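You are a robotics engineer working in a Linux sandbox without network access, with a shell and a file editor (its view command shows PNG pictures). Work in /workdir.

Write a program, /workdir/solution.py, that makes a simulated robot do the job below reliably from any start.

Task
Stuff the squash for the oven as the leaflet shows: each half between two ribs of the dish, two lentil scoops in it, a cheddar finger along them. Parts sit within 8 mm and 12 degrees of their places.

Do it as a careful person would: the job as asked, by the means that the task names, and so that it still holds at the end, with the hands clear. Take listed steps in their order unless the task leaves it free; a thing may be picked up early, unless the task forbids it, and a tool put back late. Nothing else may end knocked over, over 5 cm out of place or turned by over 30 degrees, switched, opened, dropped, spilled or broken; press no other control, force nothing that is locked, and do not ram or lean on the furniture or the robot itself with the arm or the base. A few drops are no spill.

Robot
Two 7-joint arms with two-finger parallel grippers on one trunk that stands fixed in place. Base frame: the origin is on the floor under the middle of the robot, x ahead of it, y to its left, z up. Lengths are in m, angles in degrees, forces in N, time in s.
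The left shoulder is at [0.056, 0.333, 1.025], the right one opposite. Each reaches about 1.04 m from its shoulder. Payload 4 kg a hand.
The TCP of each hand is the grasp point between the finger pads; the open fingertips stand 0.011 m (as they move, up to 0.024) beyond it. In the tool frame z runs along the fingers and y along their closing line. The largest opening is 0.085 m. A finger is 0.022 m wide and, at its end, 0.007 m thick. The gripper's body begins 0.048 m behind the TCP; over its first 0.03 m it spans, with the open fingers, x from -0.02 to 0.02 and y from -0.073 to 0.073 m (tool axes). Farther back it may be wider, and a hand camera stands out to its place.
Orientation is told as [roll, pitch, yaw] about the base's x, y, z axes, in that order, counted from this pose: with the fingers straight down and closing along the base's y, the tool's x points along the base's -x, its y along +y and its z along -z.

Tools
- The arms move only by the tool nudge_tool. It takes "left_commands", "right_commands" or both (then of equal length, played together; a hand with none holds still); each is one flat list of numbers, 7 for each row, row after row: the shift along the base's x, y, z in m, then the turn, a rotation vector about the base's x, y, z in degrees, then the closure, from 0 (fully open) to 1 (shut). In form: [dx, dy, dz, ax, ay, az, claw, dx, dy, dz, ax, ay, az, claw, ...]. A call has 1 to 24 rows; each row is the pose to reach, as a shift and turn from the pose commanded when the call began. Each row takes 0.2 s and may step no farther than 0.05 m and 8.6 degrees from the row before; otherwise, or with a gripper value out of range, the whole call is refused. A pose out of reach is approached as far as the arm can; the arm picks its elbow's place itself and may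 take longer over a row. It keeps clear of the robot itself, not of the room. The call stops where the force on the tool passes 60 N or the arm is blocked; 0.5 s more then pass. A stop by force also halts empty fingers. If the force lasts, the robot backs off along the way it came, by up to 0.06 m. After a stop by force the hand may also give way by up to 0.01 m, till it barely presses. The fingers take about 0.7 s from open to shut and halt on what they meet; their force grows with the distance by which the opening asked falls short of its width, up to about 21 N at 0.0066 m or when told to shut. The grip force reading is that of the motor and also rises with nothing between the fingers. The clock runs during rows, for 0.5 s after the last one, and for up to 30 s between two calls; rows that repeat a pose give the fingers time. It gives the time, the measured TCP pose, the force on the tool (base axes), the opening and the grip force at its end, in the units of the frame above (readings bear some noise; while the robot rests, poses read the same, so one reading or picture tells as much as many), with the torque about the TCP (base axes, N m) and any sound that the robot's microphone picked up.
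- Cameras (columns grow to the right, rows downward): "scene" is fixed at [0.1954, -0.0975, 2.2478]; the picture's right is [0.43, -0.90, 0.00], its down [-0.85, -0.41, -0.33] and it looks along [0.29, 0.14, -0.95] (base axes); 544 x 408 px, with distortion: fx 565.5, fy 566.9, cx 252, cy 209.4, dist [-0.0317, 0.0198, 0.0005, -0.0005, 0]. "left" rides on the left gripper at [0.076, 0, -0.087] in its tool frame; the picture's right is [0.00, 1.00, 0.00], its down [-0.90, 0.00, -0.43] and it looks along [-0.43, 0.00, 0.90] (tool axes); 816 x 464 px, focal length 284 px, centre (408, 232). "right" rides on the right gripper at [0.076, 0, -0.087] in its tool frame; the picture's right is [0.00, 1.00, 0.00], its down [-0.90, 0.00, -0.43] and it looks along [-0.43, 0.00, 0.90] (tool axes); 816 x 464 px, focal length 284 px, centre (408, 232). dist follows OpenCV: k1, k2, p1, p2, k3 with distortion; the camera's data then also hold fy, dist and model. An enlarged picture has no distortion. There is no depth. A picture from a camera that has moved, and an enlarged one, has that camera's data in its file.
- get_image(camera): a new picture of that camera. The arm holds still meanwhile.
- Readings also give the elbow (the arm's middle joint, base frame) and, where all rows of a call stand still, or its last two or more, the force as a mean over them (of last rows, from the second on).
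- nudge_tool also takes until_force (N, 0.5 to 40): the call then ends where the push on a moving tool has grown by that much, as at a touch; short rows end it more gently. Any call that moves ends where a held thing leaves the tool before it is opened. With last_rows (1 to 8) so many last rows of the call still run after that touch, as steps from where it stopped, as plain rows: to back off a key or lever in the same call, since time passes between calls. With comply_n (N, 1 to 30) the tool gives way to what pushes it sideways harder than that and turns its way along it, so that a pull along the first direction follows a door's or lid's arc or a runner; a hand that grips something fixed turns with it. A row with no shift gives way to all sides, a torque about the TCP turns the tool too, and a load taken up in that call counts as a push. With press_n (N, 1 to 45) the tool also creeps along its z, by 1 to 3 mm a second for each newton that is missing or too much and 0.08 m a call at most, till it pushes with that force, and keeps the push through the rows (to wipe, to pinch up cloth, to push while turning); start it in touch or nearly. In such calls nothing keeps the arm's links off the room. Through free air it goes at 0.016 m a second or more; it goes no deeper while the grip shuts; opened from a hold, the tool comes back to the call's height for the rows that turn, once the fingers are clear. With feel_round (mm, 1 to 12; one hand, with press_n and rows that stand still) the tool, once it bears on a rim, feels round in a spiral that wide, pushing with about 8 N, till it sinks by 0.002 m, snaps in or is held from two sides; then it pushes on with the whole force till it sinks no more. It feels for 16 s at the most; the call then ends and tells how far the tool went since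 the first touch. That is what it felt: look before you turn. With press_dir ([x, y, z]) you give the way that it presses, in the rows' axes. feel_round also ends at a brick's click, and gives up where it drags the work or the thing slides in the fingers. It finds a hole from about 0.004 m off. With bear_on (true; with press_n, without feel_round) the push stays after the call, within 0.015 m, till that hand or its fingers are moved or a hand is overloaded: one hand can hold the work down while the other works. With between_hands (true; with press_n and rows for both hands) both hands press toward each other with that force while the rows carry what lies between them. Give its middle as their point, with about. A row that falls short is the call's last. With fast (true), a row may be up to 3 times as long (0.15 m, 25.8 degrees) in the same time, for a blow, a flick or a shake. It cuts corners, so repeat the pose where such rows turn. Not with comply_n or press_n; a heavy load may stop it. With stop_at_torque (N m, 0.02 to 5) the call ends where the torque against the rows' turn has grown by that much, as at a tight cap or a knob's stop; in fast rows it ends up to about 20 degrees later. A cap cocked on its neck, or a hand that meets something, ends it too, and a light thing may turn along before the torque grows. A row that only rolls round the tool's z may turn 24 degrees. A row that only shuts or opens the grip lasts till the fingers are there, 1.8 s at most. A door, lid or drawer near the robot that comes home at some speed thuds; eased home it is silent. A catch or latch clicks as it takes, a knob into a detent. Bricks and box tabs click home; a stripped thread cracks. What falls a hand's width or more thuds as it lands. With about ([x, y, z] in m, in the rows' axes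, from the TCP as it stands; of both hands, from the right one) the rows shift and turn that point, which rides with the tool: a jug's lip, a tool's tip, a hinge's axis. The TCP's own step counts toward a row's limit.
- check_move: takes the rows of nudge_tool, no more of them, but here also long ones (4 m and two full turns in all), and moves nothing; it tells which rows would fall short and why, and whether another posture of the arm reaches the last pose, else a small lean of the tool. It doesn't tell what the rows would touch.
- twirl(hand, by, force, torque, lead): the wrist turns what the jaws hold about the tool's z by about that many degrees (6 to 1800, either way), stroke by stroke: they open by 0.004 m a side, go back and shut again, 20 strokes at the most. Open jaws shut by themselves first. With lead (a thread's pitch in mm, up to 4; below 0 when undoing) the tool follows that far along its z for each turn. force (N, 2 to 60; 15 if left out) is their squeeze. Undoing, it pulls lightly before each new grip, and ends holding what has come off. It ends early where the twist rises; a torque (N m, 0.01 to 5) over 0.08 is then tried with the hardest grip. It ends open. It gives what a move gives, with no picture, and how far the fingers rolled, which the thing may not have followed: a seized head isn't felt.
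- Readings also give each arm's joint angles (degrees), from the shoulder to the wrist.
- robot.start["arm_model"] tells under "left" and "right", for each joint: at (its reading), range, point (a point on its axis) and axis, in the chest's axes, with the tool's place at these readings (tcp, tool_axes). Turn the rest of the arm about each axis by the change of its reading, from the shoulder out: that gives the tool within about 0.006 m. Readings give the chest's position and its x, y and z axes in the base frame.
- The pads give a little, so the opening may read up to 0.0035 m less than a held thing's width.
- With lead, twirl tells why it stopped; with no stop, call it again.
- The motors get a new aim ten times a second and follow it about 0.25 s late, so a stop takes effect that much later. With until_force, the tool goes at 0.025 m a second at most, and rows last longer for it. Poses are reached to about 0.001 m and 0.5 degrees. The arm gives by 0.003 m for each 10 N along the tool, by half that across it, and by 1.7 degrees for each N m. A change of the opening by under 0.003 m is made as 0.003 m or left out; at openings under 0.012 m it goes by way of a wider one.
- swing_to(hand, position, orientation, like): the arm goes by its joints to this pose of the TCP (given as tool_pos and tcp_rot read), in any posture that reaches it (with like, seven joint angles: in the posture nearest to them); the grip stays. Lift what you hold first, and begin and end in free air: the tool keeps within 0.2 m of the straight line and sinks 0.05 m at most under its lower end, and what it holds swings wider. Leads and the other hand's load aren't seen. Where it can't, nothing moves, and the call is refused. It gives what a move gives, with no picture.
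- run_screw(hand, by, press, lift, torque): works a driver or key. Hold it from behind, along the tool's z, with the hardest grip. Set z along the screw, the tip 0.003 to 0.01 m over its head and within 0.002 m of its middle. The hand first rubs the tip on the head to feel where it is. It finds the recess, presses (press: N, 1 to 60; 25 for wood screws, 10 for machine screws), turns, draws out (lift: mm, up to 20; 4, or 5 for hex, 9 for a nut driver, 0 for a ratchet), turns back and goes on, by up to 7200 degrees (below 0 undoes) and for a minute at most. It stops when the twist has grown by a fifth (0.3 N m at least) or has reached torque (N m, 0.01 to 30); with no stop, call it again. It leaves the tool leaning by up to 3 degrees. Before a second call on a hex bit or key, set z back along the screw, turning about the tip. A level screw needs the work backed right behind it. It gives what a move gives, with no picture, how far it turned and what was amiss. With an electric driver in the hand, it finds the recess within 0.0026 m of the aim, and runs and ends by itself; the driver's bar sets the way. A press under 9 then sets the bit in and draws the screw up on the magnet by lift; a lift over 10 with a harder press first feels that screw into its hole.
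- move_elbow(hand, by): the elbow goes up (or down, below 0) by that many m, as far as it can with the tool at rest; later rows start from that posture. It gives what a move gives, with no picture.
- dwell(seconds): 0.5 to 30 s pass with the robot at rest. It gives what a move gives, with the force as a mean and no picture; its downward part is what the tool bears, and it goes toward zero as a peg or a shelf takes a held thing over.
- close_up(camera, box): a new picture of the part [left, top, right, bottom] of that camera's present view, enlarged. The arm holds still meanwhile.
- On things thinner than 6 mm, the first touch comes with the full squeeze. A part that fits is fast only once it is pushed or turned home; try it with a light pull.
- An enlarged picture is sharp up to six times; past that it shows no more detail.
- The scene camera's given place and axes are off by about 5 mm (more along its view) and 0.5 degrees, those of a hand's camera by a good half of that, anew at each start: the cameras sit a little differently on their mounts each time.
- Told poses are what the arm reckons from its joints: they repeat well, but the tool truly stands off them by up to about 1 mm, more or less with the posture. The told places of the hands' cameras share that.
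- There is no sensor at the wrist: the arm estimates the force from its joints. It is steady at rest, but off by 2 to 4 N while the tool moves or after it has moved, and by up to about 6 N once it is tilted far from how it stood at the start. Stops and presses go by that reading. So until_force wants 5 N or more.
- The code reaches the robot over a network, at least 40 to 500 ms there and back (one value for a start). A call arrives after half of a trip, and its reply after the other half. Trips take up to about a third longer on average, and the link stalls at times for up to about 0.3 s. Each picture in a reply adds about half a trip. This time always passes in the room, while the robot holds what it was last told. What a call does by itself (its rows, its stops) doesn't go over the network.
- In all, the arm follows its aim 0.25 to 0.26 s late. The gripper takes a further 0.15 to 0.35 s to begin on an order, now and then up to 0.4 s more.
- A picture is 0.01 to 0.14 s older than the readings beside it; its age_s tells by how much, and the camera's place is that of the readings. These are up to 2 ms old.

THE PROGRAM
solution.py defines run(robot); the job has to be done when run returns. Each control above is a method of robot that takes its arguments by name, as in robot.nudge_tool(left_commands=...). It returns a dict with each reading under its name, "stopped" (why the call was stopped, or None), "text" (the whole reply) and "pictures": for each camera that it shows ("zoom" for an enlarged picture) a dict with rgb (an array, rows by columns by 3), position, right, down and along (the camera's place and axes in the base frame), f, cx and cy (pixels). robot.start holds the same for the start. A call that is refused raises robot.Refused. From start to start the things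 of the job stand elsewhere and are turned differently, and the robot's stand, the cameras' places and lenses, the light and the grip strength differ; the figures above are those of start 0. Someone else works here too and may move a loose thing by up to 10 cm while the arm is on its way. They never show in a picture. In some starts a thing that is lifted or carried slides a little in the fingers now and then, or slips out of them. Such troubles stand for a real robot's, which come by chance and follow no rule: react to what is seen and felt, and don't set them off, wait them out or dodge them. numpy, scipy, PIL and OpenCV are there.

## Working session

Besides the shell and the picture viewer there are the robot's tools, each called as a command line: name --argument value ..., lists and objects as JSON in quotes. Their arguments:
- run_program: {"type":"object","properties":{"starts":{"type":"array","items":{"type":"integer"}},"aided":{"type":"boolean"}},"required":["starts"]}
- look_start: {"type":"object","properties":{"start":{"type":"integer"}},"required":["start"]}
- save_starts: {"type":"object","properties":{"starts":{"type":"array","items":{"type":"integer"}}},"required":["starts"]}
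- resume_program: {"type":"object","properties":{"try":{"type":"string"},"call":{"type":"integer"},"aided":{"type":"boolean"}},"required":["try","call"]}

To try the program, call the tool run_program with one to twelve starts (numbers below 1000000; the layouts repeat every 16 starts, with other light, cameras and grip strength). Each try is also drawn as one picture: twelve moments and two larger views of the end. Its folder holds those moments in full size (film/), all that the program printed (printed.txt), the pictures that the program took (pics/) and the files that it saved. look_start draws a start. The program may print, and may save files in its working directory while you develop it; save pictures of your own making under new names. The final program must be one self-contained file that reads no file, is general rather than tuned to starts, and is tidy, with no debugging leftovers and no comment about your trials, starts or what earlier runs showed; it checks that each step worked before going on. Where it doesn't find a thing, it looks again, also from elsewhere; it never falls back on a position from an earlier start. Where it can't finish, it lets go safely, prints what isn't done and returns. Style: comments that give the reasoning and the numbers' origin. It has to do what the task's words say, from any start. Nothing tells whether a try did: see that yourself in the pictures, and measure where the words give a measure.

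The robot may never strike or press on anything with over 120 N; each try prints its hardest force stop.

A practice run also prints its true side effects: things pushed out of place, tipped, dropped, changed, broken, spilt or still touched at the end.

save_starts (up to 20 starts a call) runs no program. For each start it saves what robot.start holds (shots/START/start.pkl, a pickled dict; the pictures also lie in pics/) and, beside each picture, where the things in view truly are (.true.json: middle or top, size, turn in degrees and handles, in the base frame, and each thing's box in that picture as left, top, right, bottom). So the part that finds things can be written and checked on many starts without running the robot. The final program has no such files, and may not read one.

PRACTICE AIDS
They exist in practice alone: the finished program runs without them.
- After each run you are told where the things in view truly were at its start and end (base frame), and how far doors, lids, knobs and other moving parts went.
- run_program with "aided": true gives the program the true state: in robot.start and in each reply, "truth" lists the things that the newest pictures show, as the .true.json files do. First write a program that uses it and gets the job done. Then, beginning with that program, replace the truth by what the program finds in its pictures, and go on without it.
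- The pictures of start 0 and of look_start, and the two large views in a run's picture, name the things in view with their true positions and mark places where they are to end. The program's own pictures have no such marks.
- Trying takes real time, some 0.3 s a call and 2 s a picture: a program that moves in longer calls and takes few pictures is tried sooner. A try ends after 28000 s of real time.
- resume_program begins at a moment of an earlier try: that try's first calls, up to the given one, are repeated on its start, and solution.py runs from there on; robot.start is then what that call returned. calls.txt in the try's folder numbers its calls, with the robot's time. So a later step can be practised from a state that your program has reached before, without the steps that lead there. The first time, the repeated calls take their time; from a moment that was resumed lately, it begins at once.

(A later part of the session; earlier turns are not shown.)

```bash
cd /workdir && grep -v -E '^[0-9]+ [0-9]+s (survey|inspect)' runs/013_start1/log.txt | cut -c1-330 | head -70
```

```text
7 22s calibrate right [-0.9  1.6  4.8] 0.8091 [220. 217. 213.]
10 30s calibrate left [-0.2 -1.6 -3.7] 0.8173 [209. 201. 194.]
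12 32s dish search <dish 694.2 -100.6 761.2 y-0.0 t0 m0.89 s1.00 err 0.2 -0.6 1.2 -0.0>
24 59s poised [left h0 l30 low12.0 o70] <half 712.3 88.1 761.4 y0.1 t0 m1.00 s1.00 err 0.3 -0.9 1.4 0.1> both <half 712.7 88.4 761.8 y-0.1 t0 m1.00 s1.00 err 0.7 -0.6 1.8 -0.1> close <half 712.9 88.6 761.5 y-0.1 t0 m1.00 s1.00 err 0.9 -0.4 1.5 -0.1>
27 65s grip 0.056 5.9
30 71s held <half 695.2 -183.7 803.4 y-0.1 t0 m0.00 s0.00 err 0.2 -0.7 2.4 -0.1> <half 695.6 -184.0 803.1 y-0.0 t0 m0.99 s0.64 err 0.6 -1.0 2.1 -0.0> free <half 695.8 -183.3 803.4 y-0.1 t4 m0.98 s0.66 err -0.3 -0.7 2.3 -0.1> 0.056 5.7
33 76s held <half 693.1 -185.5 767.2 y-0.2 t0 m0.00 s0.00 err 1.1 -0.5 1.2 -0.2> <half 692.9 -185.4 767.2 y0.2 t0 m0.98 s0.64 err 0.8 -0.4 1.2 0.2> free <half 692.9 -185.7 767.5 y0.1 t2 m0.98 s0.66 err 0.3 -0.5 1.4 0.1> 0.056 5.8
38 83s after <half 694.9 -184.0 766.4 y0.2 t0 m0.00 s0.00 err 1.9 -2.0 1.4 0.2> <half 692.7 -182.5 767.0 y0.0 t0 m1.00 s1.00 err -0.3 -0.5 2.0 0.0>
42 90s poised [left h0 l30 low12.0 o70] <half 712.1 171.8 761.9 y0.1 t0 m1.00 s1.00 err 0.1 -0.2 1.9 0.1> both <half 712.4 171.7 762.3 y0.2 t0 m1.00 s1.00 err 0.4 -0.3 2.3 0.2> close <half 712.6 171.7 762.1 y0.2 t0 m1.00 s1.00 err 0.6 -0.3 2.1 0.2>
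45 96s grip 0.056 5.3
48 102s held <half 694.4 -101.7 809.2 y0.1 t0 m0.00 s0.00 err 0.3 -0.7 2.2 0.1> <half 694.5 -101.8 809.1 y0.1 t0 m1.00 s0.64 err 0.4 -0.8 2.1 0.1> free <half 694.5 -101.7 809.6 y0.0 t4 m1.00 s0.64 err -0.5 -0.8 2.6 0.0> 0.056 5
50 106s held <half 693.7 -100.7 767.3 y0.1 t0 m0.00 s0.00 err 0.7 -0.7 1.3 0.1> <half 693.8 -100.8 767.3 y0.2 t0 m1.00 s0.63 err 0.8 -0.8 1.3 0.2> free <half 693.9 -101.5 767.9 y0.0 t4 m1.00 s0.64 err -0.1 -1.0 1.9 0.0> 0.056 4.8
53 111s after <half 694.5 -101.0 766.5 y-0.0 t0 m0.00 s0.00 err 1.5 -1.0 1.5 -0.0> <half 693.4 -101.0 767.2 y0.1 t0 m1.00 s1.00 err 0.3 -1.0 2.2 0.1>
57 117s poised [left h0 l30 low12.0 o70] <half 712.4 254.5 762.2 y0.0 t0 m1.00 s1.00 err 0.4 -0.5 2.2 0.0> both <half 712.9 254.4 762.7 y0.1 t0 m1.00 s1.00 err 0.9 -0.6 2.7 0.1> close <half 713.2 254.4 762.4 y0.1 t0 m1.00 s1.00 err 1.2 -0.6 2.4 0.1>
60 124s grip 0.056 4.9
63 130s held <half 694.0 -18.7 808.2 y0.3 t0 m0.00 s0.00 err 1.0 -0.7 1.2 0.3> <half 693.7 -19.0 808.1 y-0.3 t0 m1.00 s0.64 err 0.7 -1.1 1.1 -0.3> free <half 693.8 -19.2 808.4 y-0.3 t3 m1.00 s0.63 err -0.1 -1.1 1.4 -0.3> 0.056 5.1
66 135s held <half 693.3 -16.4 769.0 y0.2 t0 m0.00 s0.00 err 1.3 -0.4 2.0 0.2> <half 693.1 -16.2 768.9 y-0.3 t0 m0.98 s0.64 err 1.1 -0.2 1.9 -0.3> free <half 693.3 -15.6 769.3 y-0.2 t4 m1.00 s0.63 err 0.4 0.0 2.3 -0.2> 0.056 5.1
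71 143s after <half 695.6 -17.7 766.8 y-0.3 t0 m0.00 s0.00 err 3.6 0.3 1.8 -0.3> <half 692.1 -18.5 767.3 y0.2 t0 m1.00 s1.00 err 0.1 -0.5 2.3 0.2>
76 155s poised [right h-30 l30 low4.0 o45] <scoop 748.2 -294.3 762.2 y0.0 t0 m1.00 s1.00 err 1.2 0.7 2.2> both <scoop 747.9 -295.1 760.1 y-0.0 t0 m0.99 s1.00 err 0.9 -0.1 0.1> close <scoop 747.8 -295.5 762.2 y0.0 t0 m0.97 s1.00 err 0.8 -0.5 2.2>
79 162s grip 0.0304 5.7
82 167s base <half 693.1 -16.8 767.3 y-0.2 t0 m1.00 s0.32 err 1.1 1.2 2.3 -0.2>
82 167s held <scoop 709.8 -18.4 808.5 y0.2 t0 m0.00 s0.00 err 0.7 0.5 1.5> <scoop 710.0 -17.8 808.4 y0.2 t0 m0.87 s0.63 err 1.0 1.2 1.4> free <scoop 709.9 -18.0 801.9 y0.2 t0 m0.84 s0.67 err 0.9 1.0 -5.1> 0.0304 6
84 170s base <half 693.2 -16.1 767.3 y-0.9 t0 m1.00 s0.27 err 1.2 1.9 2.3 -0.9>
84 170s held <scoop 710.8 -16.7 794.6 y-0.3 t0 m0.00 s0.00 err 0.8 1.3 1.6> <scoop 710.9 -17.1 794.6 y-0.2 t0 m0.89 s0.62 err 0.9 0.9 1.6> free <scoop 710.8 -17.1 793.2 y-0.2 t0 m0.90 s0.63 err 0.8 0.9 0.2> 0.0304 6
87 175s after <scoop 711.1 -16.8 779.1 y0.6 t0 m0.00 s0.00 err 1.1 1.2 2.1> <scoop 710.9 -17.0 779.1 y0.0 t0 m0.96 s1.00 err 0.9 1.0 2.1> <half 693.1 -17.0 767.0 y0.6 t0 m1.00 s0.80 err 1.1 1.0 2.0 0.6>
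91 182s poised [right h0 l30 low4.0 o45] <scoop 661.1 -307.5 762.0 y-0.0 t0 m1.00 s1.00 err 1.1 0.5 2.0> both <scoop 660.9 -307.7 762.0 y0.0 t0 m1.00 s1.00 err 0.9 0.3 2.0> close <scoop 660.9 -307.9 762.0 y-0.0 t0 m1.00 s1.00 err 0.9 0.1 2.0>
94 188s grip 0.0308 5.2
97 194s base <half 693.0 -16.6 767.0 y0.7 t0 m1.00 s0.68 err 1.0 1.4 2.0 0.7>
97 194s held <scoop 674.3 -17.2 816.9 y0.7 t0 m0.00 s0.00 err 1.3 0.9 1.9> <scoop 674.3 -16.6 816.8 y0.6 t0 m0.89 s0.62 err 1.3 1.5 1.8> free <scoop 673.8 -16.7 811.7 y0.7 t0 m1.00 s0.66 err 0.8 1.3 -3.3> 0.0304 5.3
99 197s base <half 692.8 -17.0 766.9 y0.5 t0 m1.00 s0.67 err 0.8 1.0 1.9 0.5>
99 197s held <scoop 675.3 -16.8 793.9 y0.7 t0 m0.00 s0.00 err 0.3 1.2 1.9> <scoop 675.2 -17.3 793.8 y0.7 t0 m0.86 s0.63 err 0.2 0.7 1.8> free <scoop 674.8 -17.4 789.8 y0.7 t0 m0.97 s0.67 err -0.2 0.6 -2.2> 0.0304 5.2
102 202s dish not where it was <dish 696.7 -97.4 761.6 y0.3 t0 m0.53 s0.86 err 2.7 2.6 1.6 0.3>
102 202s after <scoop 674.8 -16.6 779.0 y0.5 t0 m0.00 s0.00 err 0.8 1.4 2.0> <half 692.8 -16.5 767.1 y0.5 t0 m1.00 s1.00 err 0.8 1.5 2.1 0.5> <scoop 675.4 -16.6 779.0 y0.0 t0 m0.91 s1.00 err 1.4 1.4 2.0> <scoop 711.2 -16.4 779.0 y-0.0 t0 m0.75 s1.00 err 1.2 1.6 2.0>
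106 209s poised [right h0 l30 low4.0 o45] <scoop 755.0 -345.2 762.0 y0.0 t0 m1.00 s1.00 err 1.0 0.8 2.0> both <scoop 754.9 -345.6 761.8 y-0.0 t0 m1.00 s1.00 err 0.9 0.4 1.8> close <scoop 754.8 -345.9 761.9 y-0.0 t0 m1.00 s1.00 err 0.8 0.1 1.9>
109 216s grip 0.0304 4.9
112 221s base <half 694.7 -99.1 767.2 y0.7 t0 m1.00 s0.36 err 1.7 0.9 2.2 0.7>
112 221s held <scoop 711.9 -100.4 817.6 y0.2 t0 m0.00 s0.00 err 0.9 0.7 3.1> <scoop 713.2 -100.3 817.4 y0.2 t0 m0.82 s0.64 err 2.1 0.7 2.9> free <scoop 712.9 -100.4 810.0 y0.2 t0 m0.89 s0.67 err 1.9 0.7 -4.5> 0.0304 5.1
114 224s base <half 694.2 -98.7 767.2 y-1.0 t0 m1.00 s0.27 err 1.2 1.3 2.2 -1.0>
114 224s held <scoop 712.5 -99.8 794.1 y0.7 t0 m0.00 s0.00 err 1.4 0.3 2.1> <scoop 712.4 -99.1 794.0 y0.7 t0 m0.79 s0.63 err 1.3 0.9 2.0> free <scoop 712.2 -99.7 789.6 y0.7 t0 m0.83 s0.64 err 1.2 0.3 -2.4> 0.0304 5.4
117 229s after <scoop 711.9 -99.3 778.9 y0.5 t0 m0.00 s0.00 err 0.9 0.7 1.9> <scoop 711.6 -99.1 779.0 y0.0 t0 m0.88 s1.00 err 0.6 0.9 2.0> <half 693.9 -99.5 766.9 y0.5 t0 m1.00 s0.84 err 0.9 0.5 1.9 0.5>
121 235s poised [right h0 l30 low4.0 o45] <scoop 673.1 -364.5 761.9 y0.0 t0 m1.00 s1.00 err 1.1 0.5 1.9> both <scoop 673.1 -364.7 761.5 y0.0 t0 m1.00 s1.00 err 1.1 0.3 1.5> close <scoop 673.0 -364.8 761.9 y-0.0 t0 m1.00 s1.00 err 1.0 0.2 1.9>
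124 242s grip 0.0308 5.7
127 248s base <half 694.3 -99.1 766.9 y0.5 t0 m1.00 s0.68 err 1.3 0.9 1.9 0.5>
127 248s held <scoop 675.3 -99.4 816.2 y0.5 t0 m0.00 s0.00 err 0.3 0.6 1.2> <scoop 676.0 -98.8 816.1 y0.5 t0 m0.88 s0.66 err 1.1 1.2 1.1> free <scoop 675.7 -99.6 808.1 y0.5 t0 m0.79 s0.70 err 0.7 0.4 -6.9> 0.0308 6.2
129 250s base <half 694.2 -99.3 766.8 y0.1 t0 m1.00 s0.68 err 1.2 0.7 1.8 0.1>
129 250s held <scoop 676.5 -99.4 793.5 y0.5 t0 m0.00 s0.00 err 1.6 1.6 1.5> <scoop 676.4 -100.3 793.4 y0.5 t0 m0.87 s0.64 err 1.4 0.7 1.4> free <scoop 676.1 -100.3 788.3 y0.5 t0 m0.89 s0.68 err 1.2 0.7 -3.7> 0.0308 5.3
132 255s after <scoop 675.3 -99.2 778.8 y0.3 t0 m0.00 s0.00 err 0.3 1.8 1.8> <half 693.3 -99.1 766.9 y0.3 t0 m1.00 s1.00 err 0.3 0.9 1.9 0.3> <scoop 675.8 -99.6 778.9 y0.0 t0 m0.91 s1.00 err 0.8 1.4 1.9> <scoop 715.3 -97.1 778.9 y-0.0 t0 m0.75 s1.00 err 4.3 2.9 1.9>
136 262s poised [right h0 l30 low4.0 o45] <scoop 736.3 -428.5 761.8 y-0.0 t0 m1.00 s1.00 err 1.3 0.5 1.8> both <scoop 735.8 -428.5 762.4 y-0.0 t0 m1.00 s1.00 err 0.8 0.5 2.4> close <scoop 735.6 -428.5 761.8 y-0.0 t0 m1.00 s1.00 err 0.6 0.5 1.8>
139 269s grip 0.0304 5.1
142 274s base <half 694.5 -181.8 767.0 y0.6 t0 m1.00 s0.37 err 1.5 0.2 2.0 0.6>
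142 274s held <scoop 710.6 -182.8 816.9 y0.0 t0 m0.00 s0.00 err 0.6 0.2 1.9> <scoop 711.5 -182.3 816.8 y-0.0 t0 m0.79 s0.64 err 1.5 0.7 1.8> free <scoop 711.1 -182.6 810.6 y-0.0 t0 m0.81 s0.64 err 1.1 0.4 -4.4> 0.0304 4.4
144 277s base <half 694.1 -180.7 767.0 y-0.8 t0 m1.00 s0.27 err 1.1 1.3 2.0 -0.8>
144 277s held <scoop 712.1 -181.7 794.3 y0.5 t0 m0.00 s0.00 err 1.1 1.3 1.8> <scoop 712.1 -181.8 794.2 y0.5 t0 m0.87 s0.63 err 1.1 1.2 1.7> free <scoop 712.0 -181.8 789.7 y0.5 t0 m0.76 s0.64 err 1.0 1.2 -2.8> 0.0304 4.6
147 282s after <scoop 711.8 -180.6 778.9 y0.5 t0 m0.00 s0.00 err 0.8 2.4 1.9> <half 693.8 -180.8 766.9 y0.5 t0 m1.00 s0.84 err 0.8 1.2 1.9 0.5> <scoop 712.1 -181.2 778.9 y0.0 t0 m0.81 s1.00 err 1.1 1.8 1.9>
151 288s poised [right h0 l30 low4.0 o45] <scoop 673.2 -435.0 761.9 y0.0 t0 m1.00 s1.00 err 1.2 -0.0 1.9> both <scoop 673.1 -434.9 762.3 y-0.0 t0 m0.99 s1.00 err 1.1 0.1 2.3> close <scoop 673.0 -434.9 761.9 y-0.0 t0 m0.97 s1.00 err 1.0 0.1 1.9>
154 295s grip 0.0304 6.1
157 300s base <half 694.0 -180.7 766.9 y0.4 t0 m1.00 s0.68 err 1.0 1.3 1.9 0.4>
157 300s held <scoop 675.5 -180.7 816.9 y0.6 t0 m0.00 s0.00 err 0.6 1.3 1.9> <scoop 676.1 -180.3 816.8 y0.6 t0 m0.80 s0.63 err 1.1 1.7 1.8> free <scoop 675.9 -180.7 809.4 y0.6 t0 m0.78 s0.67 err 0.9 1.3 -5.6> 0.0304 6.8
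159 303s base <half 693.8 -180.7 766.8 y0.3 t0 m1.00 s0.68 err 0.8 1.3 1.8 0.3>
159 303s held <scoop 675.8 -180.7 794.2 y0.6 t0 m0.00 s0.00 err 0.8 1.3 1.2> <scoop 675.6 -181.4 794.1 y0.6 t0 m0.72 s0.63 err 0.6 0.6 1.1> free <scoop 675.8 -181.2 778.6 y0.6 t0 m0.83 s0.73 err 0.9 0.8 -14.4> 0.0304 6.4
162 308s after <scoop 675.4 -180.8 779.0 y0.3 t0 m0.00 s0.00 err 1.4 1.2 2.0> <half 693.4 -180.7 767.1 y0.3 t0 m1.00 s1.00 err 0.4 1.3 2.1 0.3> <scoop 675.7 -181.2 779.0 y0.0 t0 m0.91 s1.00 err 1.7 0.8 2.0> <scoop 716.8 -179.0 779.0 y-0.0 t0 m0.63 s1.00 err 5.8 4.0 2.0>
167 320s poised [left h-24 l18 low1.2 o42] <finge 589.5 103.0 761.9 y-24.4 t0 m1.00 s1.00 err 0.5 -1.0 1.9 -0.4> both <finge 589.5 103.4 760.6 y-24.1 t0 m0.95 s1.00 err 0.5 -0.6 0.6 -0.1> close <finge 589.8 103.5 761.8 y-24.3 t0 m0.90 s1.00 err 0.8 -0.5 1.8 -0.3>
170 326s grip 0.028 4.8
173 331s base <half 694.3 -101.3 767.0 y0.4 t0 m1.00 s0.64 err 1.3 -1.3 2.0 0.4>
173 331s held <finge 693.3 -99.6 817.4 y0.1 t0 m0.00 s0.00 err 1.2 -0.7 6.4 0.1> <finge 693.2 -99.4 817.2 y-0.8 t0 m0.68 s0.67 err 1.2 -0.4 6.2 -0.8> free <finge 693.1 -103.3 810.2 y2.1 t44 m0.71 s0.82 err 0.5 -0.9 -2.2 2.1> 0.028 5.2
176 335s base <half 694.4 -101.0 767.0 y0.2 t0 m1.00 s0.63 err 1.4 -1.0 2.0 0.2>
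176 335s held <finge 694.9 -101.5 809.3 y1.4 t0 m0.00 s0.00 err 0.9 -0.5 5.8 0.4> <finge 695.0 -101.3 809.1 y0.3 t0 m0.68 s0.67 err 1.0 -0.3 5.6 -0.7> free <finge 694.8 -104.5 800.5 y2.3 t36 m0.67 s0.82 err 0.3 -0.6 -3.9 1.3> 0.028 5.2
179 340s after <finge 693.4 -101.1 805.9 y0.3 t0 m0.00 s0.00 err -0.6 -0.1 1.9 -0.7> <finge 693.8 -101.8 806.8 y1.3 t4 m1.00 s1.00 err 0.2 -0.9 2.8 0.3> <half 693.4 -101.1 767.0 y0.3 t0 m1.00 s0.87 err 0.4 -1.1 2.0 0.3>
184 353s poised [right h90 l18 low1.2 o42] <finge 602.3 -364.2 761.9 y-89.7 t0 m1.00 s1.00 err 0.3 0.8 1.9 0.3> both <finge 602.3 -364.2 760.1 y-89.7 t0 m0.98 s1.00 err 0.3 0.8 0.1 0.3> close <finge 602.3 -364.0 761.7 y-89.7 t0 m0.95 s1.00 err 0.3 1.0 1.7 0.3>
187 359s grip 0.028 3.6
```

View /workdir/runs/013_start1/film.png

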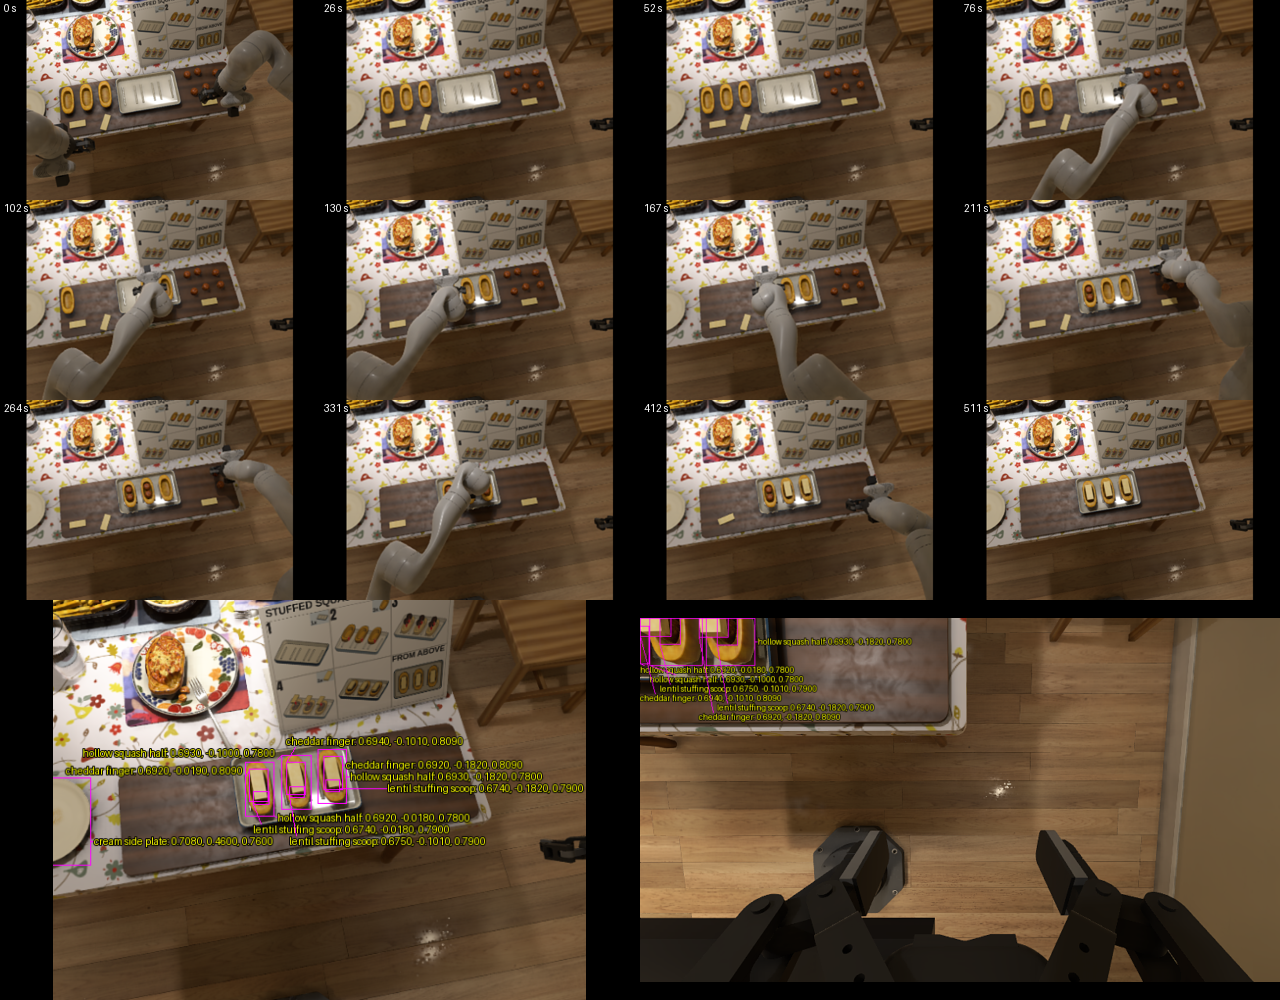

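```bash
cd /workdir && cat runs/013_start1/log.txt | awk '$1>=187' | cut -c1-900 | head -40; echo; grep -E -B4 -A1 'TROUBLE' runs/013_start3/log.txt | cut -c1-600; grep -E 'stopped|REPLY|not where|calib|search' runs/013_start3/log.txt;  grep -E 'finge' runs/013_start3/log.txt | grep -E 'held|poised' | cut -c1-330
```

```text
187 359s grip 0.028 3.6
190 366s base <half 694.7 -180.8 767.1 y0.3 t0 m0.82 s0.64 err 1.7 1.2 2.1 0.3>
190 366s held <finge 693.9 -180.6 830.8 y0.2 t0 m0.00 s0.00 err 1.8 0.4 2.3 0.2> <finge 694.0 -180.2 830.6 y0.1 t0 m0.83 s0.66 err 2.0 0.8 2.1 0.1> free <finge 693.6 -180.3 827.8 y0.4 t1 m0.82 s0.67 err 1.7 0.7 -0.7 0.4> 0.028 4.1
192 369s base <half 694.4 -181.4 766.9 y0.4 t0 m1.00 s0.64 err 1.4 0.6 1.9 0.4>
192 369s held <finge 693.7 -181.4 806.2 y0.3 t0 m0.00 s0.00 err 1.7 0.7 2.2 0.3> <finge 693.7 -181.4 806.0 y0.1 t0 m0.82 s0.66 err 1.8 0.6 2.0 0.1> free <finge 693.4 -181.4 803.9 y0.4 t1 m0.81 s0.67 err 1.4 0.5 -0.1 0.4> 0.028 4.1
195 374s after <finge 693.8 -181.2 805.8 y0.4 t0 m0.00 s0.00 err 1.8 0.8 1.8 0.4> <finge 693.3 -181.4 805.8 y0.6 t0 m1.00 s1.00 err 1.3 0.6 1.8 0.6> <half 693.8 -181.2 766.9 y0.4 t0 m1.00 s0.82 err 0.8 0.8 1.9 0.4>
200 385s poised [left h-90 l18 low1.2 o42] <finge 603.1 223.9 761.8 y-89.9 t0 m1.00 s1.00 err 1.1 -1.1 1.8 0.1> both <finge 603.0 224.0 761.2 y89.9 t0 m0.77 s1.00 err 1.0 -1.0 1.2 -0.1> close <finge 602.9 224.2 761.8 y-89.9 t0 m0.54 s1.00 err 0.9 -0.8 1.8 0.1>
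203 391s grip 0.028 4.7
205 396s stopped left stopped in row 5 (left hand): the held thing left the tool; the commanded pose is now the measured one [0.9, 0.6, 1.9]
205 396s TROUBLE <finge 602.4 222.4 762.0 y89.9 t0 m0.83 s1.00 err 0.4 -2.6 2.0 -0.1>
208 400s inspect <scoop 675.7 -181.2 779.0 y0.0 t0 m0.91 s1.00 err 1.7 0.8 2.0> <scoop 716.8 -179.0 779.0 y-0.0 t0 m0.63 s1.00 err 5.8 4.0 2.0> <scoop 675.8 -99.6 778.9 y0.0 t0 m0.91 s1.00 err 0.8 1.4 1.9> <scoop 715.3 -97.1 778.9 y-0.0 t0 m0.75 s1.00 err 4.3 2.9 1.9> <half 692.3 -19.8 766.7 y-0.0 t0 m1.00 s1.00 err 0.3 -1.8 1.7 -0.0> <half 693.0 -101.2 766.9 y0.1 t0 m1.00 s1.00 err -0.0 -1.2 1.9 0.1> <finge 692.7 -182.3 805.7 y0.2 t0 m0.99 s1.00 err 0.7 -0.3 1.7 0.2> <finge 694.2 -102.0 806.7 y1.2 t7 m0.98 s1.00 err 0.8 -1.0 2.6 0.2> <half 693.1 -182.4 766.8 y0.3 t0 m0.98 s1.00 err 0.1 -0.4 1.8 0.3> <scoop 675.0 -18.8 778.8 y0.0 t0 m0.91 s1.00 err 1.0 -0.8 1.8> <scoop 710.8 -18.8 778.8 y0.0 t0 m0.75 s1.00 err 0.8 -0.8 1.8>
213 412s survey <scoop 675.7 -181.2 779.0 y0.0 t0 m0.91 s1.00 err 1.7 0.8 2.0> <scoop 716.8 -179.0 779.0 y-0.0 t0 m0.63 s1.00 err 5.8 4.0 2.0> <scoop 675.8 -99.6 778.9 y0.0 t0 m0.91 s1.00 err 0.8 1.4 1.9> <scoop 715.3 -97.1 778.9 y-0.0 t0 m0.75 s1.00 err 4.3 2.9 1.9> <half 692.3 -19.8 766.7 y-0.0 t0 m1.00 s1.00 err 0.3 -1.8 1.7 -0.0> <half 693.0 -101.2 766.9 y0.1 t0 m1.00 s1.00 err -0.0 -1.2 1.9 0.1> <finge 692.7 -182.3 805.7 y0.2 t0 m0.99 s1.00 err 0.7 -0.3 1.7 0.2> <finge 694.2 -102.0 806.7 y1.2 t7 m0.98 s1.00 err 0.8 -1.0 2.6 0.2> <half 693.1 -182.4 766.8 y0.3 t0 m0.98 s1.00 err 0.1 -0.4 1.8 0.3> <scoop 675.0 -18.8 778.8 y0.0 t0 m0.91 s1.00 err 1.0 -0.8 1.8> <scoop 710.8 -18.8 778.8 y0.0 t0 m0.75 s1.00 err 0.8 -0.8 1.8> <finge 618.2 185.1 761.8 y-75.3 t0 m1.00 s1.00 err 1.2 -0.9 1.8 -0.3>
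215 416s gone <scoop 716.8 -179.0 779.0 y-0.0 t0 m0.63 s1.00 err 5.8 4.0 2.0>
215 416s TROUBLE <scoop 716.8 -179.0 779.0 y-0.0 t0 m0.63 s1.00 err 5.8 4.0 2.0>
218 421s inspect <scoop 675.7 -181.2 779.0 y0.0 t0 m0.91 s1.00 err 1.7 0.8 2.0> <scoop 716.8 -179.0 779.0 y-0.0 t0 m0.63 s1.00 err 5.8 4.0 2.0> <scoop 675.8 -99.6 778.9 y0.0 t0 m0.91 s1.00 err 0.8 1.4 1.9> <scoop 715.3 -97.1 778.9 y-0.0 t0 m0.75 s1.00 err 4.3 2.9 1.9> <half 692.2 -17.5 766.9 y0.9 t0 m1.00 s1.00 err 0.2 0.5 1.9 0.9> <half 693.5 -99.0 766.9 y0.2 t0 m1.00 s1.00 err 0.5 1.0 1.9 0.2> <finge 694.8 -181.8 802.1 y0.5 t1 m1.00 s1.00 err 2.8 0.3 -1.9 0.5> <half 693.8 -180.1 766.9 y0.5 t0 m0.98 s1.00 err 0.8 1.9 1.9 0.5> <finge 694.7 -100.0 805.8 y1.7 t0 m0.98 s1.00 err 0.7 1.0 1.8 0.7> <scoop 675.2 -16.6 778.9 y-0.0 t0 m0.89 s1.00 err 1.2 1.4 1.9> <scoop 711.1 -16.4 778.9 y-0.0 t0 m0.74 s1.00 err 1.1 1.6 1.9> <finge 618.2 185.1 761.8 y-75.3 t0 m1.00 s1.00 err 1.2 -0.9 1.8 -0.3>
223 432s survey <scoop 675.7 -181.2 779.0 y0.0 t0 m0.91 s1.00 err 1.7 0.8 2.0> <scoop 716.8 -179.0 779.0 y-0.0 t0 m0.63 s1.00 err 5.8 4.0 2.0> <scoop 675.8 -99.6 778.9 y0.0 t0 m0.91 s1.00 err 0.8 1.4 1.9> <scoop 715.3 -97.1 778.9 y-0.0 t0 m0.75 s1.00 err 4.3 2.9 1.9> <half 692.2 -17.5 766.9 y0.9 t0 m1.00 s1.00 err 0.2 0.5 1.9 0.9> <half 693.5 -99.0 766.9 y0.2 t0 m1.00 s1.00 err 0.5 1.0 1.9 0.2> <finge 694.8 -181.8 802.1 y0.5 t1 m1.00 s1.00 err 2.8 0.3 -1.9 0.5> <half 693.8 -180.1 766.9 y0.5 t0 m0.98 s1.00 err 0.8 1.9 1.9 0.5> <finge 694.7 -100.0 805.8 y1.7 t0 m0.98 s1.00 err 0.7 1.0 1.8 0.7> <scoop 675.2 -16.6 778.9 y-0.0 t0 m0.89 s1.00 err 1.2 1.4 1.9> <scoop 711.1 -16.4 778.9 y-0.0 t0 m0.74 s1.00 err 1.1 1.6 1.9> <finge 618.4 184.4 761.8 y-75.4 t0 m1.00 s1.00 err 1.4 -1.6 1.8 -0.4>
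227 440s poised [left h-75 l18 low1.2 o42] <finge 618.3 185.2 761.8 y-75.3 t0 m1.00 s1.00 err 1.3 -0.8 1.8 -0.3> both <finge 618.2 185.2 761.0 y-75.3 t0 m0.84 s1.00 err 1.2 -0.8 1.0 -0.3> close <finge 618.1 185.1 761.8 y-75.3 t0 m0.67 s1.00 err 1.1 -0.9 1.8 -0.3>
230 446s grip 0.028 4.3
233 452s base <half 693.4 -19.2 766.9 y0.6 t0 m0.77 s0.67 err 1.4 -1.2 1.9 0.6>
233 452s held <finge 691.3 -17.2 826.9 y0.8 t0 m0.00 s0.00 err 0.3 -0.2 1.9 -0.2> <finge 692.2 -19.7 826.8 y5.8 t0 m0.86 s0.74 err 1.2 -2.7 1.8 4.8> free <finge 691.4 -21.1 824.1 y6.4 t13 m0.86 s0.72 err 0.5 -3.0 -1.0 5.4> 0.028 4.6
235 455s base <half 693.6 -18.7 766.9 y0.6 t0 m0.99 s0.66 err 1.6 -0.7 1.9 0.6>
235 455s held <finge 694.1 -19.1 806.7 y-4.5 t0 m0.00 s0.00 err 1.1 -3.1 1.7 -0.5> <finge 694.0 -16.4 806.5 y-4.9 t0 m0.80 s0.66 err 1.0 -0.4 1.5 -0.9> free <finge 694.0 -21.0 804.1 y0.4 t34 m0.88 s0.74 err 0.4 -2.3 -1.7 4.4> 0.028 4
240 462s after <finge 692.1 -18.7 805.8 y0.3 t0 m0.00 s0.00 err 0.1 0.3 1.8 -0.7> <finge 692.4 -19.4 805.8 y1.0 t0 m1.00 s1.00 err 0.4 -0.4 1.8 0.0> <half 692.1 -18.7 766.9 y0.3 t0 m1.00 s0.91 err 0.1 -0.7 1.9 0.3>
242 465s inspect <scoop 675.7 -181.2 779.0 y0.0 t0 m0.91 s1.00 err 1.7 0.8 2.0> <scoop 716.8 -179.0 779.0 y-0.0 t0 m0.63 s1.00 err 5.8 4.0 2.0> <scoop 675.8 -99.6 778.9 y0.0 t0 m0.91 s1.00 err 0.8 1.4 1.9> <scoop 715.3 -97.1 778.9 y-0.0 t0 m0.75 s1.00 err 4.3 2.9 1.9> <scoop 675.2 -16.6 778.9 y-0.0 t0 m0.89 s1.00 err 1.2 1.4 1.9> <scoop 711.1 -16.4 778.9 y-0.0 t0 m0.74 s1.00 err 1.1 1.6 1.9> <half 692.9 -101.2 766.9 y-0.0 t0 m1.00 s1.00 err -0.1 -1.2 1.9 -0.0> <finge 695.2 -16.8 797.9 y-2.0 t18 m0.99 s1.00 err 2.6 3.6 -6.3 -3.0> <finge 694.1 -184.0 801.7 y1.1 t2 m0.98 s1.00 err 1.9 -2.2 -2.3 1.1> <finge 694.3 -102.0 805.8 y1.3 t0 m0.98 s1.00 err 0.3 -1.0 1.8 0.3>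 <half 692.9 -182.4 766.9 y0.4 t0 m0.97 s1.00 err -0.1 -0.4 1.9 0.4> <half 692.2 -19.5 766.7 y-0.1 t0 m0.97 s1.00 err 0.2 -1.5 1.7 -0.1>
244 469s gone <scoop 715.3 -97.1 778.9 y-0.0 t0 m0.75 s1.00 err 4.3 2.9 1.9>
244 469s TROUBLE <scoop 715.3 -97.1 778.9 y-0.0 t0 m0.75 s1.00 err 4.3 2.9 1.9>
247 473s inspect <scoop 675.7 -181.2 779.0 y0.0 t0 m0.91 s1.00 err 1.7 0.8 2.0> <scoop 716.8 -179.0 779.0 y-0.0 t0 m0.63 s1.00 err 5.8 4.0 2.0> <scoop 675.8 -99.6 778.9 y0.0 t0 m0.91 s1.00 err 0.8 1.4 1.9> <scoop 715.3 -97.1 778.9 y-0.0 t0 m0.75 s1.00 err 4.3 2.9 1.9> <scoop 675.2 -16.6 778.9 y-0.0 t0 m0.89 s1.00 err 1.2 1.4 1.9> <scoop 711.1 -16.4 778.9 y-0.0 t0 m0.74 s1.00 err 1.1 1.6 1.9> <half 692.5 -101.2 766.9 y0.0 t0 m1.00 s1.00 err -0.5 -1.2 1.9 0.0> <finge 694.2 -184.3 800.0 y4.1 t16 m1.00 s1.00 err 1.6 -3.6 -4.2 4.1> <finge 694.3 -17.8 799.6 y-0.8 t19 m0.99 s1.00 err 1.9 2.7 -4.7 -1.8> <half 692.5 -182.2 766.8 y0.2 t0 m0.97 s1.00 err -0.5 -0.2 1.8 0.2> <half 691.8 -19.9 766.7 y0.2 t0 m0.97 s1.00 err -0.2 -1.9 1.7 0.2> <finge 694.1 -102.1 806.1 y1.3 t7 m0.96 s1.00 err 0.6 -1.0 2.1 0.3>
252 485s survey <scoop 675.7 -181.2 779.0 y0.0 t0 m0.91 s1.00 err 1.7 0.8 2.0> <scoop 716.8 -179.0 779.0 y-0.0 t0 m0.63 s1.00 err 5.8 4.0 2.0> <scoop 675.8 -99.6 778.9 y0.0 t0 m0.91 s1.00 err 0.8 1.4 1.9> <scoop 715.3 -97.1 778.9 y-0.0 t0 m0.75 s1.00 err 4.3 2.9 1.9> <scoop 675.2 -16.6 778.9 y-0.0 t0 m0.89 s1.00 err 1.2 1.4 1.9> <scoop 711.1 -16.4 778.9 y-0.0 t0 m0.74 s1.00 err 1.1 1.6 1.9> <half 692.5 -101.2 766.9 y0.0 t0 m1.00 s1.00 err -0.5 -1.2 1.9 0.0> <finge 694.2 -184.3 800.0 y4.1 t16 m1.00 s1.00 err 1.6 -3.6 -4.2 4.1> <finge 694.3 -17.8 799.6 y-0.8 t19 m0.99 s1.00 err 1.9 2.7 -4.7 -1.8> <half 692.5 -182.2 766.8 y0.2 t0 m0.97 s1.00 err -0.5 -0.2 1.8 0.2> <half 691.8 -19.9 766.7 y0.2 t0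 m0.97 s1.00 err -0.2 -1.9 1.7 0.2> <finge 694.1 -102.1 806.1 y1.3 t7 m0.96 s1.00 err 0.6 -1.0 2.1 0.3>
254 490s gone <scoop 715.3 -97.1 778.9 y-0.0 t0 m0.75 s1.00 err 4.3 2.9 1.9>
254 490s TROUBLE <scoop 715.3 -97.1 778.9 y-0.0 t0 m0.75 s1.00 err 4.3 2.9 1.9>
257 494s inspect <scoop 675.7 -181.2 779.0 y0.0 t0 m0.91 s1.00 err 1.7 0.8 2.0> <scoop 716.8 -179.0 779.0 y-0.0 t0 m0.63 s1.00 err 5.8 4.0 2.0> <scoop 675.8 -99.6 778.9 y0.0 t0 m0.91 s1.00 err 0.8 1.4 1.9> <scoop 715.3 -97.1 778.9 y-0.0 t0 m0.75 s1.00 err 4.3 2.9 1.9> <scoop 675.2 -16.6 778.9 y-0.0 t0 m0.89 s1.00 err 1.2 1.4 1.9> <scoop 711.1 -16.4 778.9 y-0.0 t0 m0.74 s1.00 err 1.1 1.6 1.9> <half 693.3 -99.3 766.9 y0.3 t0 m1.00 s1.00 err 0.3 0.7 1.9 0.3> <finge 693.4 -180.3 805.7 y0.4 t0 m1.00 s1.00 err 1.4 1.7 1.7 0.4> <finge 694.9 -15.5 798.8 y0.6 t4 m1.00 s1.00 err 2.7 3.2 -5.2 -0.4> <half 693.6 -180.3 766.8 y0.4 t0 m0.99 s1.00 err 0.6 1.7 1.8 0.4> <finge 694.6 -100.3 806.2 y1.6 t6 m0.99 s1.00 err 1.2 0.7 2.2 0.6> <half 692.1 -18.0 766.8 y0.6 t0 m0.99 s1.00 err 0.1 0.0 1.8 0.6>
262 506s survey <scoop 675.7 -181.2 779.0 y0.0 t0 m0.91 s1.00 err 1.7 0.8 2.0> <scoop 716.8 -179.0 779.0 y-0.0 t0 m0.63 s1.00 err 5.8 4.0 2.0> <scoop 675.8 -99.6 778.9 y0.0 t0 m0.91 s1.00 err 0.8 1.4 1.9> <scoop 715.3 -97.1 778.9 y-0.0 t0 m0.75 s1.00 err 4.3 2.9 1.9> <scoop 675.2 -16.6 778.9 y-0.0 t0 m0.89 s1.00 err 1.2 1.4 1.9> <scoop 711.1 -16.4 778.9 y-0.0 t0 m0.74 s1.00 err 1.1 1.6 1.9> <half 693.3 -99.3 766.9 y0.3 t0 m1.00 s1.00 err 0.3 0.7 1.9 0.3> <finge 693.4 -180.3 805.7 y0.4 t0 m1.00 s1.00 err 1.4 1.7 1.7 0.4> <finge 694.9 -15.5 798.8 y0.6 t4 m1.00 s1.00 err 2.7 3.2 -5.2 -0.4> <half 693.6 -180.3 766.8 y0.4 t0 m0.99 s1.00 err 0.6 1.7 1.8 0.4> <finge 694.6 -100.3 806.2 y1.6 t6 m0.99 s1.00 err 1.2 0.7 2.2 0.6> <half 692.1 -18.0 766.8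 y0.6 t0 m0.99 s1.00 err 0.1 0.0 1.8 0.6>

33 67s held <half 593.2 -84.7 768.0 y-0.5 t0 m0.00 s0.00 err 1.2 -0.6 2.5 -0.5> <half 593.0 -84.5 767.9 y0.1 t0 m1.00 s0.59 err 1.0 -0.5 2.4 0.1> free <half 593.3 -85.3 767.9 y-0.0 t3 m0.98 s0.60 err 0.7 -0.7 2.3 -0.0> 0.0559 7.9
38 74s after <half 596.3 -83.4 766.3 y0.5 t0 m0.00 s0.00 err 4.3 -1.4 1.3 0.5> <half 593.1 -81.7 766.7 y0.1 t0 m1.00 s1.00 err 1.1 0.3 1.7 0.1>
42 80s poised [left h0 l30 low12.0 o70] <half 612.9 272.8 761.6 y0.3 t0 m1.00 s1.00 err 17.9 72.8 1.6 4.3> both <half 612.8 272.8 761.8 y0.3 t0 m0.50 s1.00 err 17.8 72.8 1.8 4.3> close <half 612.9 272.8 761.6 y0.3 t0 m0.00 s1.00 err 17.9 72.8 1.6 4.3>
44 82s gone <half 612.9 272.8 761.6 y0.3 t0 m1.00 s1.00 err 17.9 72.8 1.6 4.3>
44 82s TROUBLE <half 613.1 272.2 760.4 y0.3 t0 m0.99 s0.80 err 18.1 72.2 0.4 4.3>
47 87s inspect <half 593.1 -81.3 766.6 y0.1 t0 m1.00 s1.00 err 1.1 0.7 1.6 0.1> <half 596.4 200.9 761.7 y-3.8 t0 m1.00 s0.82 err 1.4 0.9 1.7 0.2> <half 612.5 354.3 761.7 y0.2 t0 m1.00 s0.79 err 0.5 -0.7 1.7 0.2> <finge 489.4 219.3 761.6 y51.1 t0 m0.95 s0.51 err -0.6 -0.7 1.6 -0.9> <half 612.9 272.8 761.6 y0.3 t0 m1.00 s1.00 err 17.9 72.8 1.6 4.3> <finge 485.7 319.3 760.4 y85.9 t0 m1.00 s1.00 err 0.7 0.3 0.4 -0.1> <scoop 562.1 -326.2 760.4 y-0.0 t0 m1.00 s1.00 err 1.1 -0.2 0.4> <scoop 572.7 -265.2 760.4 y0.0 t0 m1.00 s1.00 err 0.7 -0.2 0.4> <scoop 572.0 -195.2 760.4 y0.0 t0 m1.00 s1.00 err 0.0 
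7 20s calibrate right [-4.2 -0.8  0.8] 0.8278 [193. 188. 196.]
10 28s calibrate left [-3.3 -2.8  3.1] 0.8201 [181. 171. 177.]
12 29s dish search <dish 595.5 0.6 760.4 y0.3 t0 m0.91 s1.00 err 1.5 0.6 0.4 0.3> <dish 577.7 531.6 760.9 y89.8 t0 m0.25 s1.00 err -16.3 531.6 0.9 89.8>
181 307s dish not where it was <dish 595.3 -1.7 761.2 y0.1 t0 m0.51 s0.87 err 1.3 -1.7 1.2 0.1>
186 318s poised [left h53 l18 low1.2 o42] <finge 490.9 220.7 761.6 y52.6 t0 m1.00 s1.00 err 0.9 0.7 1.6 0.6> both <finge 491.0 220.9 760.3 y52.6 t0 m0.99 s1.00 err 1.0 0.9 0.3 0.6> close <finge 491.3 221.2 761.5 y52.6 t0 m0.97 s1.00 err 1.3 1.2 1.5 0.6>
192 328s held <finge 592.5 1.4 816.9 y-0.2 t0 m0.00 s0.00 err 2.5 0.4 1.9 -0.2> <finge 592.2 1.4 816.7 y-1.0 t0 m0.77 s0.66 err 2.2 0.4 1.7 -1.0> free <finge 592.5 -3.1 811.7 y4.5 t35 m0.81 s0.74 err 1.6 -1.4 -4.2 4.5> 0.0281 7.3
195 331s held <finge 594.9 0.5 806.2 y1.3 t0 m0.00 s0.00 err 1.8 0.5 1.7 0.3> <finge 594.9 0.9 806.1 y0.6 t0 m0.80 s0.66 err 1.9 0.9 1.6 -0.4> free <finge 594.9 -2.6 800.9 y5.8 t50 m0.69 s0.84 err 1.1 1.2 -5.4 4.8> 0.0281 6.7
203 346s poised [right h77 l18 low1.2 o42] <finge 500.1 -277.0 761.4 y77.4 t0 m1.00 s1.00 err 0.1 1.0 1.4 0.4> both <finge 500.0 -277.0 760.3 y77.3 t0 m1.00 s1.00 err -0.0 1.0 0.3 0.3> close <finge 500.0 -276.9 761.3 y77.2 t0 m1.00 s1.00 err -0.0 1.1 1.3 0.2>
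209 357s held <finge 592.4 -81.0 827.0 y0.1 t0 m0.00 s0.00 err 1.4 -0.0 2.0 0.1> <finge 592.2 -80.9 826.8 y-0.1 t0 m0.88 s0.63 err 1.2 0.1 1.8 -0.1> free <finge 591.7 -81.0 824.6 y0.2 t0 m0.87 s0.63 err 0.7 0.0 -0.4 0.2> 0.0276 7
211 360s held <finge 593.7 -82.3 806.0 y0.1 t0 m0.00 s0.00 err 1.7 0.7 2.0 0.1> <finge 593.7 -82.4 805.7 y-0.1 t0 m0.94 s0.64 err 1.7 0.6 1.7 -0.1> free <finge 593.3 -82.5 804.4 y-0.0 t1 m0.95 s0.64 err 1.2 0.5 0.4 -0.0> 0.0276 7.3
219 375s poised [left h-94 l18 low1.2 o42] <finge 485.8 318.4 761.4 y86.0 t0 m1.00 s1.00 err 0.8 -0.6 1.4 -0.0> both <finge 485.6 318.5 759.9 y86.1 t0 m1.00 s1.00 err 0.6 -0.5 -0.1 0.1> close <finge 485.4 318.3 761.2 y86.1 t0 m1.00 s1.00 err 0.4 -0.7 1.2 0.1>
225 387s held <finge 592.5 81.4 826.5 y0.4 t0 m0.00 s0.00 err 2.5 0.3 2.0 0.4> <finge 592.3 78.7 826.4 y6.1 t0 m0.92 s0.68 err 2.3 -2.3 1.9 6.1> free <finge 591.8 78.5 825.1 y5.4 t3 m0.93 s0.71 err 1.6 -2.4 0.6 5.4> 0.0276 7.7
228 390s held <finge 594.5 82.1 806.6 y-5.2 t0 m0.00 s0.00 err 1.5 -1.9 1.6 -0.2> <finge 594.7 85.2 806.4 y-6.0 t0 m0.85 s0.63 err 1.7 1.2 1.4 -1.0> free <finge 594.3 85.1 805.1 y-5.7 t0 m0.84 s0.64 err 1.3 1.1 0.1 -0.7> 0.0276 7.4
239 404s poised [left h2 l18 low1.2 o42] <finge 594.5 82.3 805.4 y1.5 t0 m1.00 s1.00 err 1.5 1.3 1.4 0.5> both <finge 594.8 82.1 804.3 y1.4 t0 m0.99 s1.00 err 1.8 1.1 0.3 0.4> close <finge 595.2 81.9 805.3 y1.5 t0 m0.99 s1.00 err 2.2 0.9 1.3 0.5>
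245 412s held <finge 594.4 81.5 826.7 y-0.2 t0 m0.00 s0.00 err 2.4 0.5 1.7 -0.2> <finge 594.1 79.0 826.6 y5.4 t0 m0.93 s0.70 err 2.1 -2.0 1.6 5.4> free <finge 593.7 78.7 825.5 y4.8 t2 m0.92 s0.74 err 1.5 -2.1 0.5 4.8> 0.0281 7.5
248 416s held <finge 595.2 81.8 805.8 y-5.0 t0 m0.00 s0.00 err 2.2 -2.2 1.3 0.0> <finge 595.6 84.5 805.6 y-5.5 t0 m0.86 s0.64 err 2.6 0.5 1.1 -0.5> free <finge 595.2 84.5 804.5 y-5.3 t1 m0.81 s0.66 err 2.1 0.5 0.0 -0.3> 0.0281 7.5
259 429s poised [left h2 l18 low1.2 o42] <finge 595.5 82.0 805.4 y1.5 t0 m1.00 s1.00 err 1.5 1.0 1.4 0.5> both <finge 595.7 82.1 804.6 y1.3 t0 m0.98 s1.00 err 1.7 1.1 0.6 0.3> close <finge 596.0 82.1 805.3 y1.2 t0 m0.96 s1.00 err 2.0 1.1 1.3 0.2>
265 437s held <finge 595.1 82.1 826.1 y-0.2 t0 m0.00 s0.00 err 2.1 0.1 1.1 -0.2> <finge 595.1 79.7 826.0 y5.5 t0 m0.91 s0.70 err 2.1 -2.3 1.0 5.5> free <finge 594.5 79.4 824.8 y4.8 t3 m0.94 s0.69 err 1.3 -2.4 -0.2 4.8> 0.0281 7.4
268 441s held <finge 594.2 82.0 806.5 y-5.4 t0 m0.00 s0.00 err 1.2 -2.0 1.5 -0.4> <finge 594.3 84.7 806.3 y-6.0 t0 m0.83 s0.64 err 1.3 0.7 1.3 -1.0> free <finge 595.0 83.5 797.1 y-3.9 t15 m0.74 s0.68 err 0.7 -0.3 -8.1 1.1> 0.0281 7.4
```

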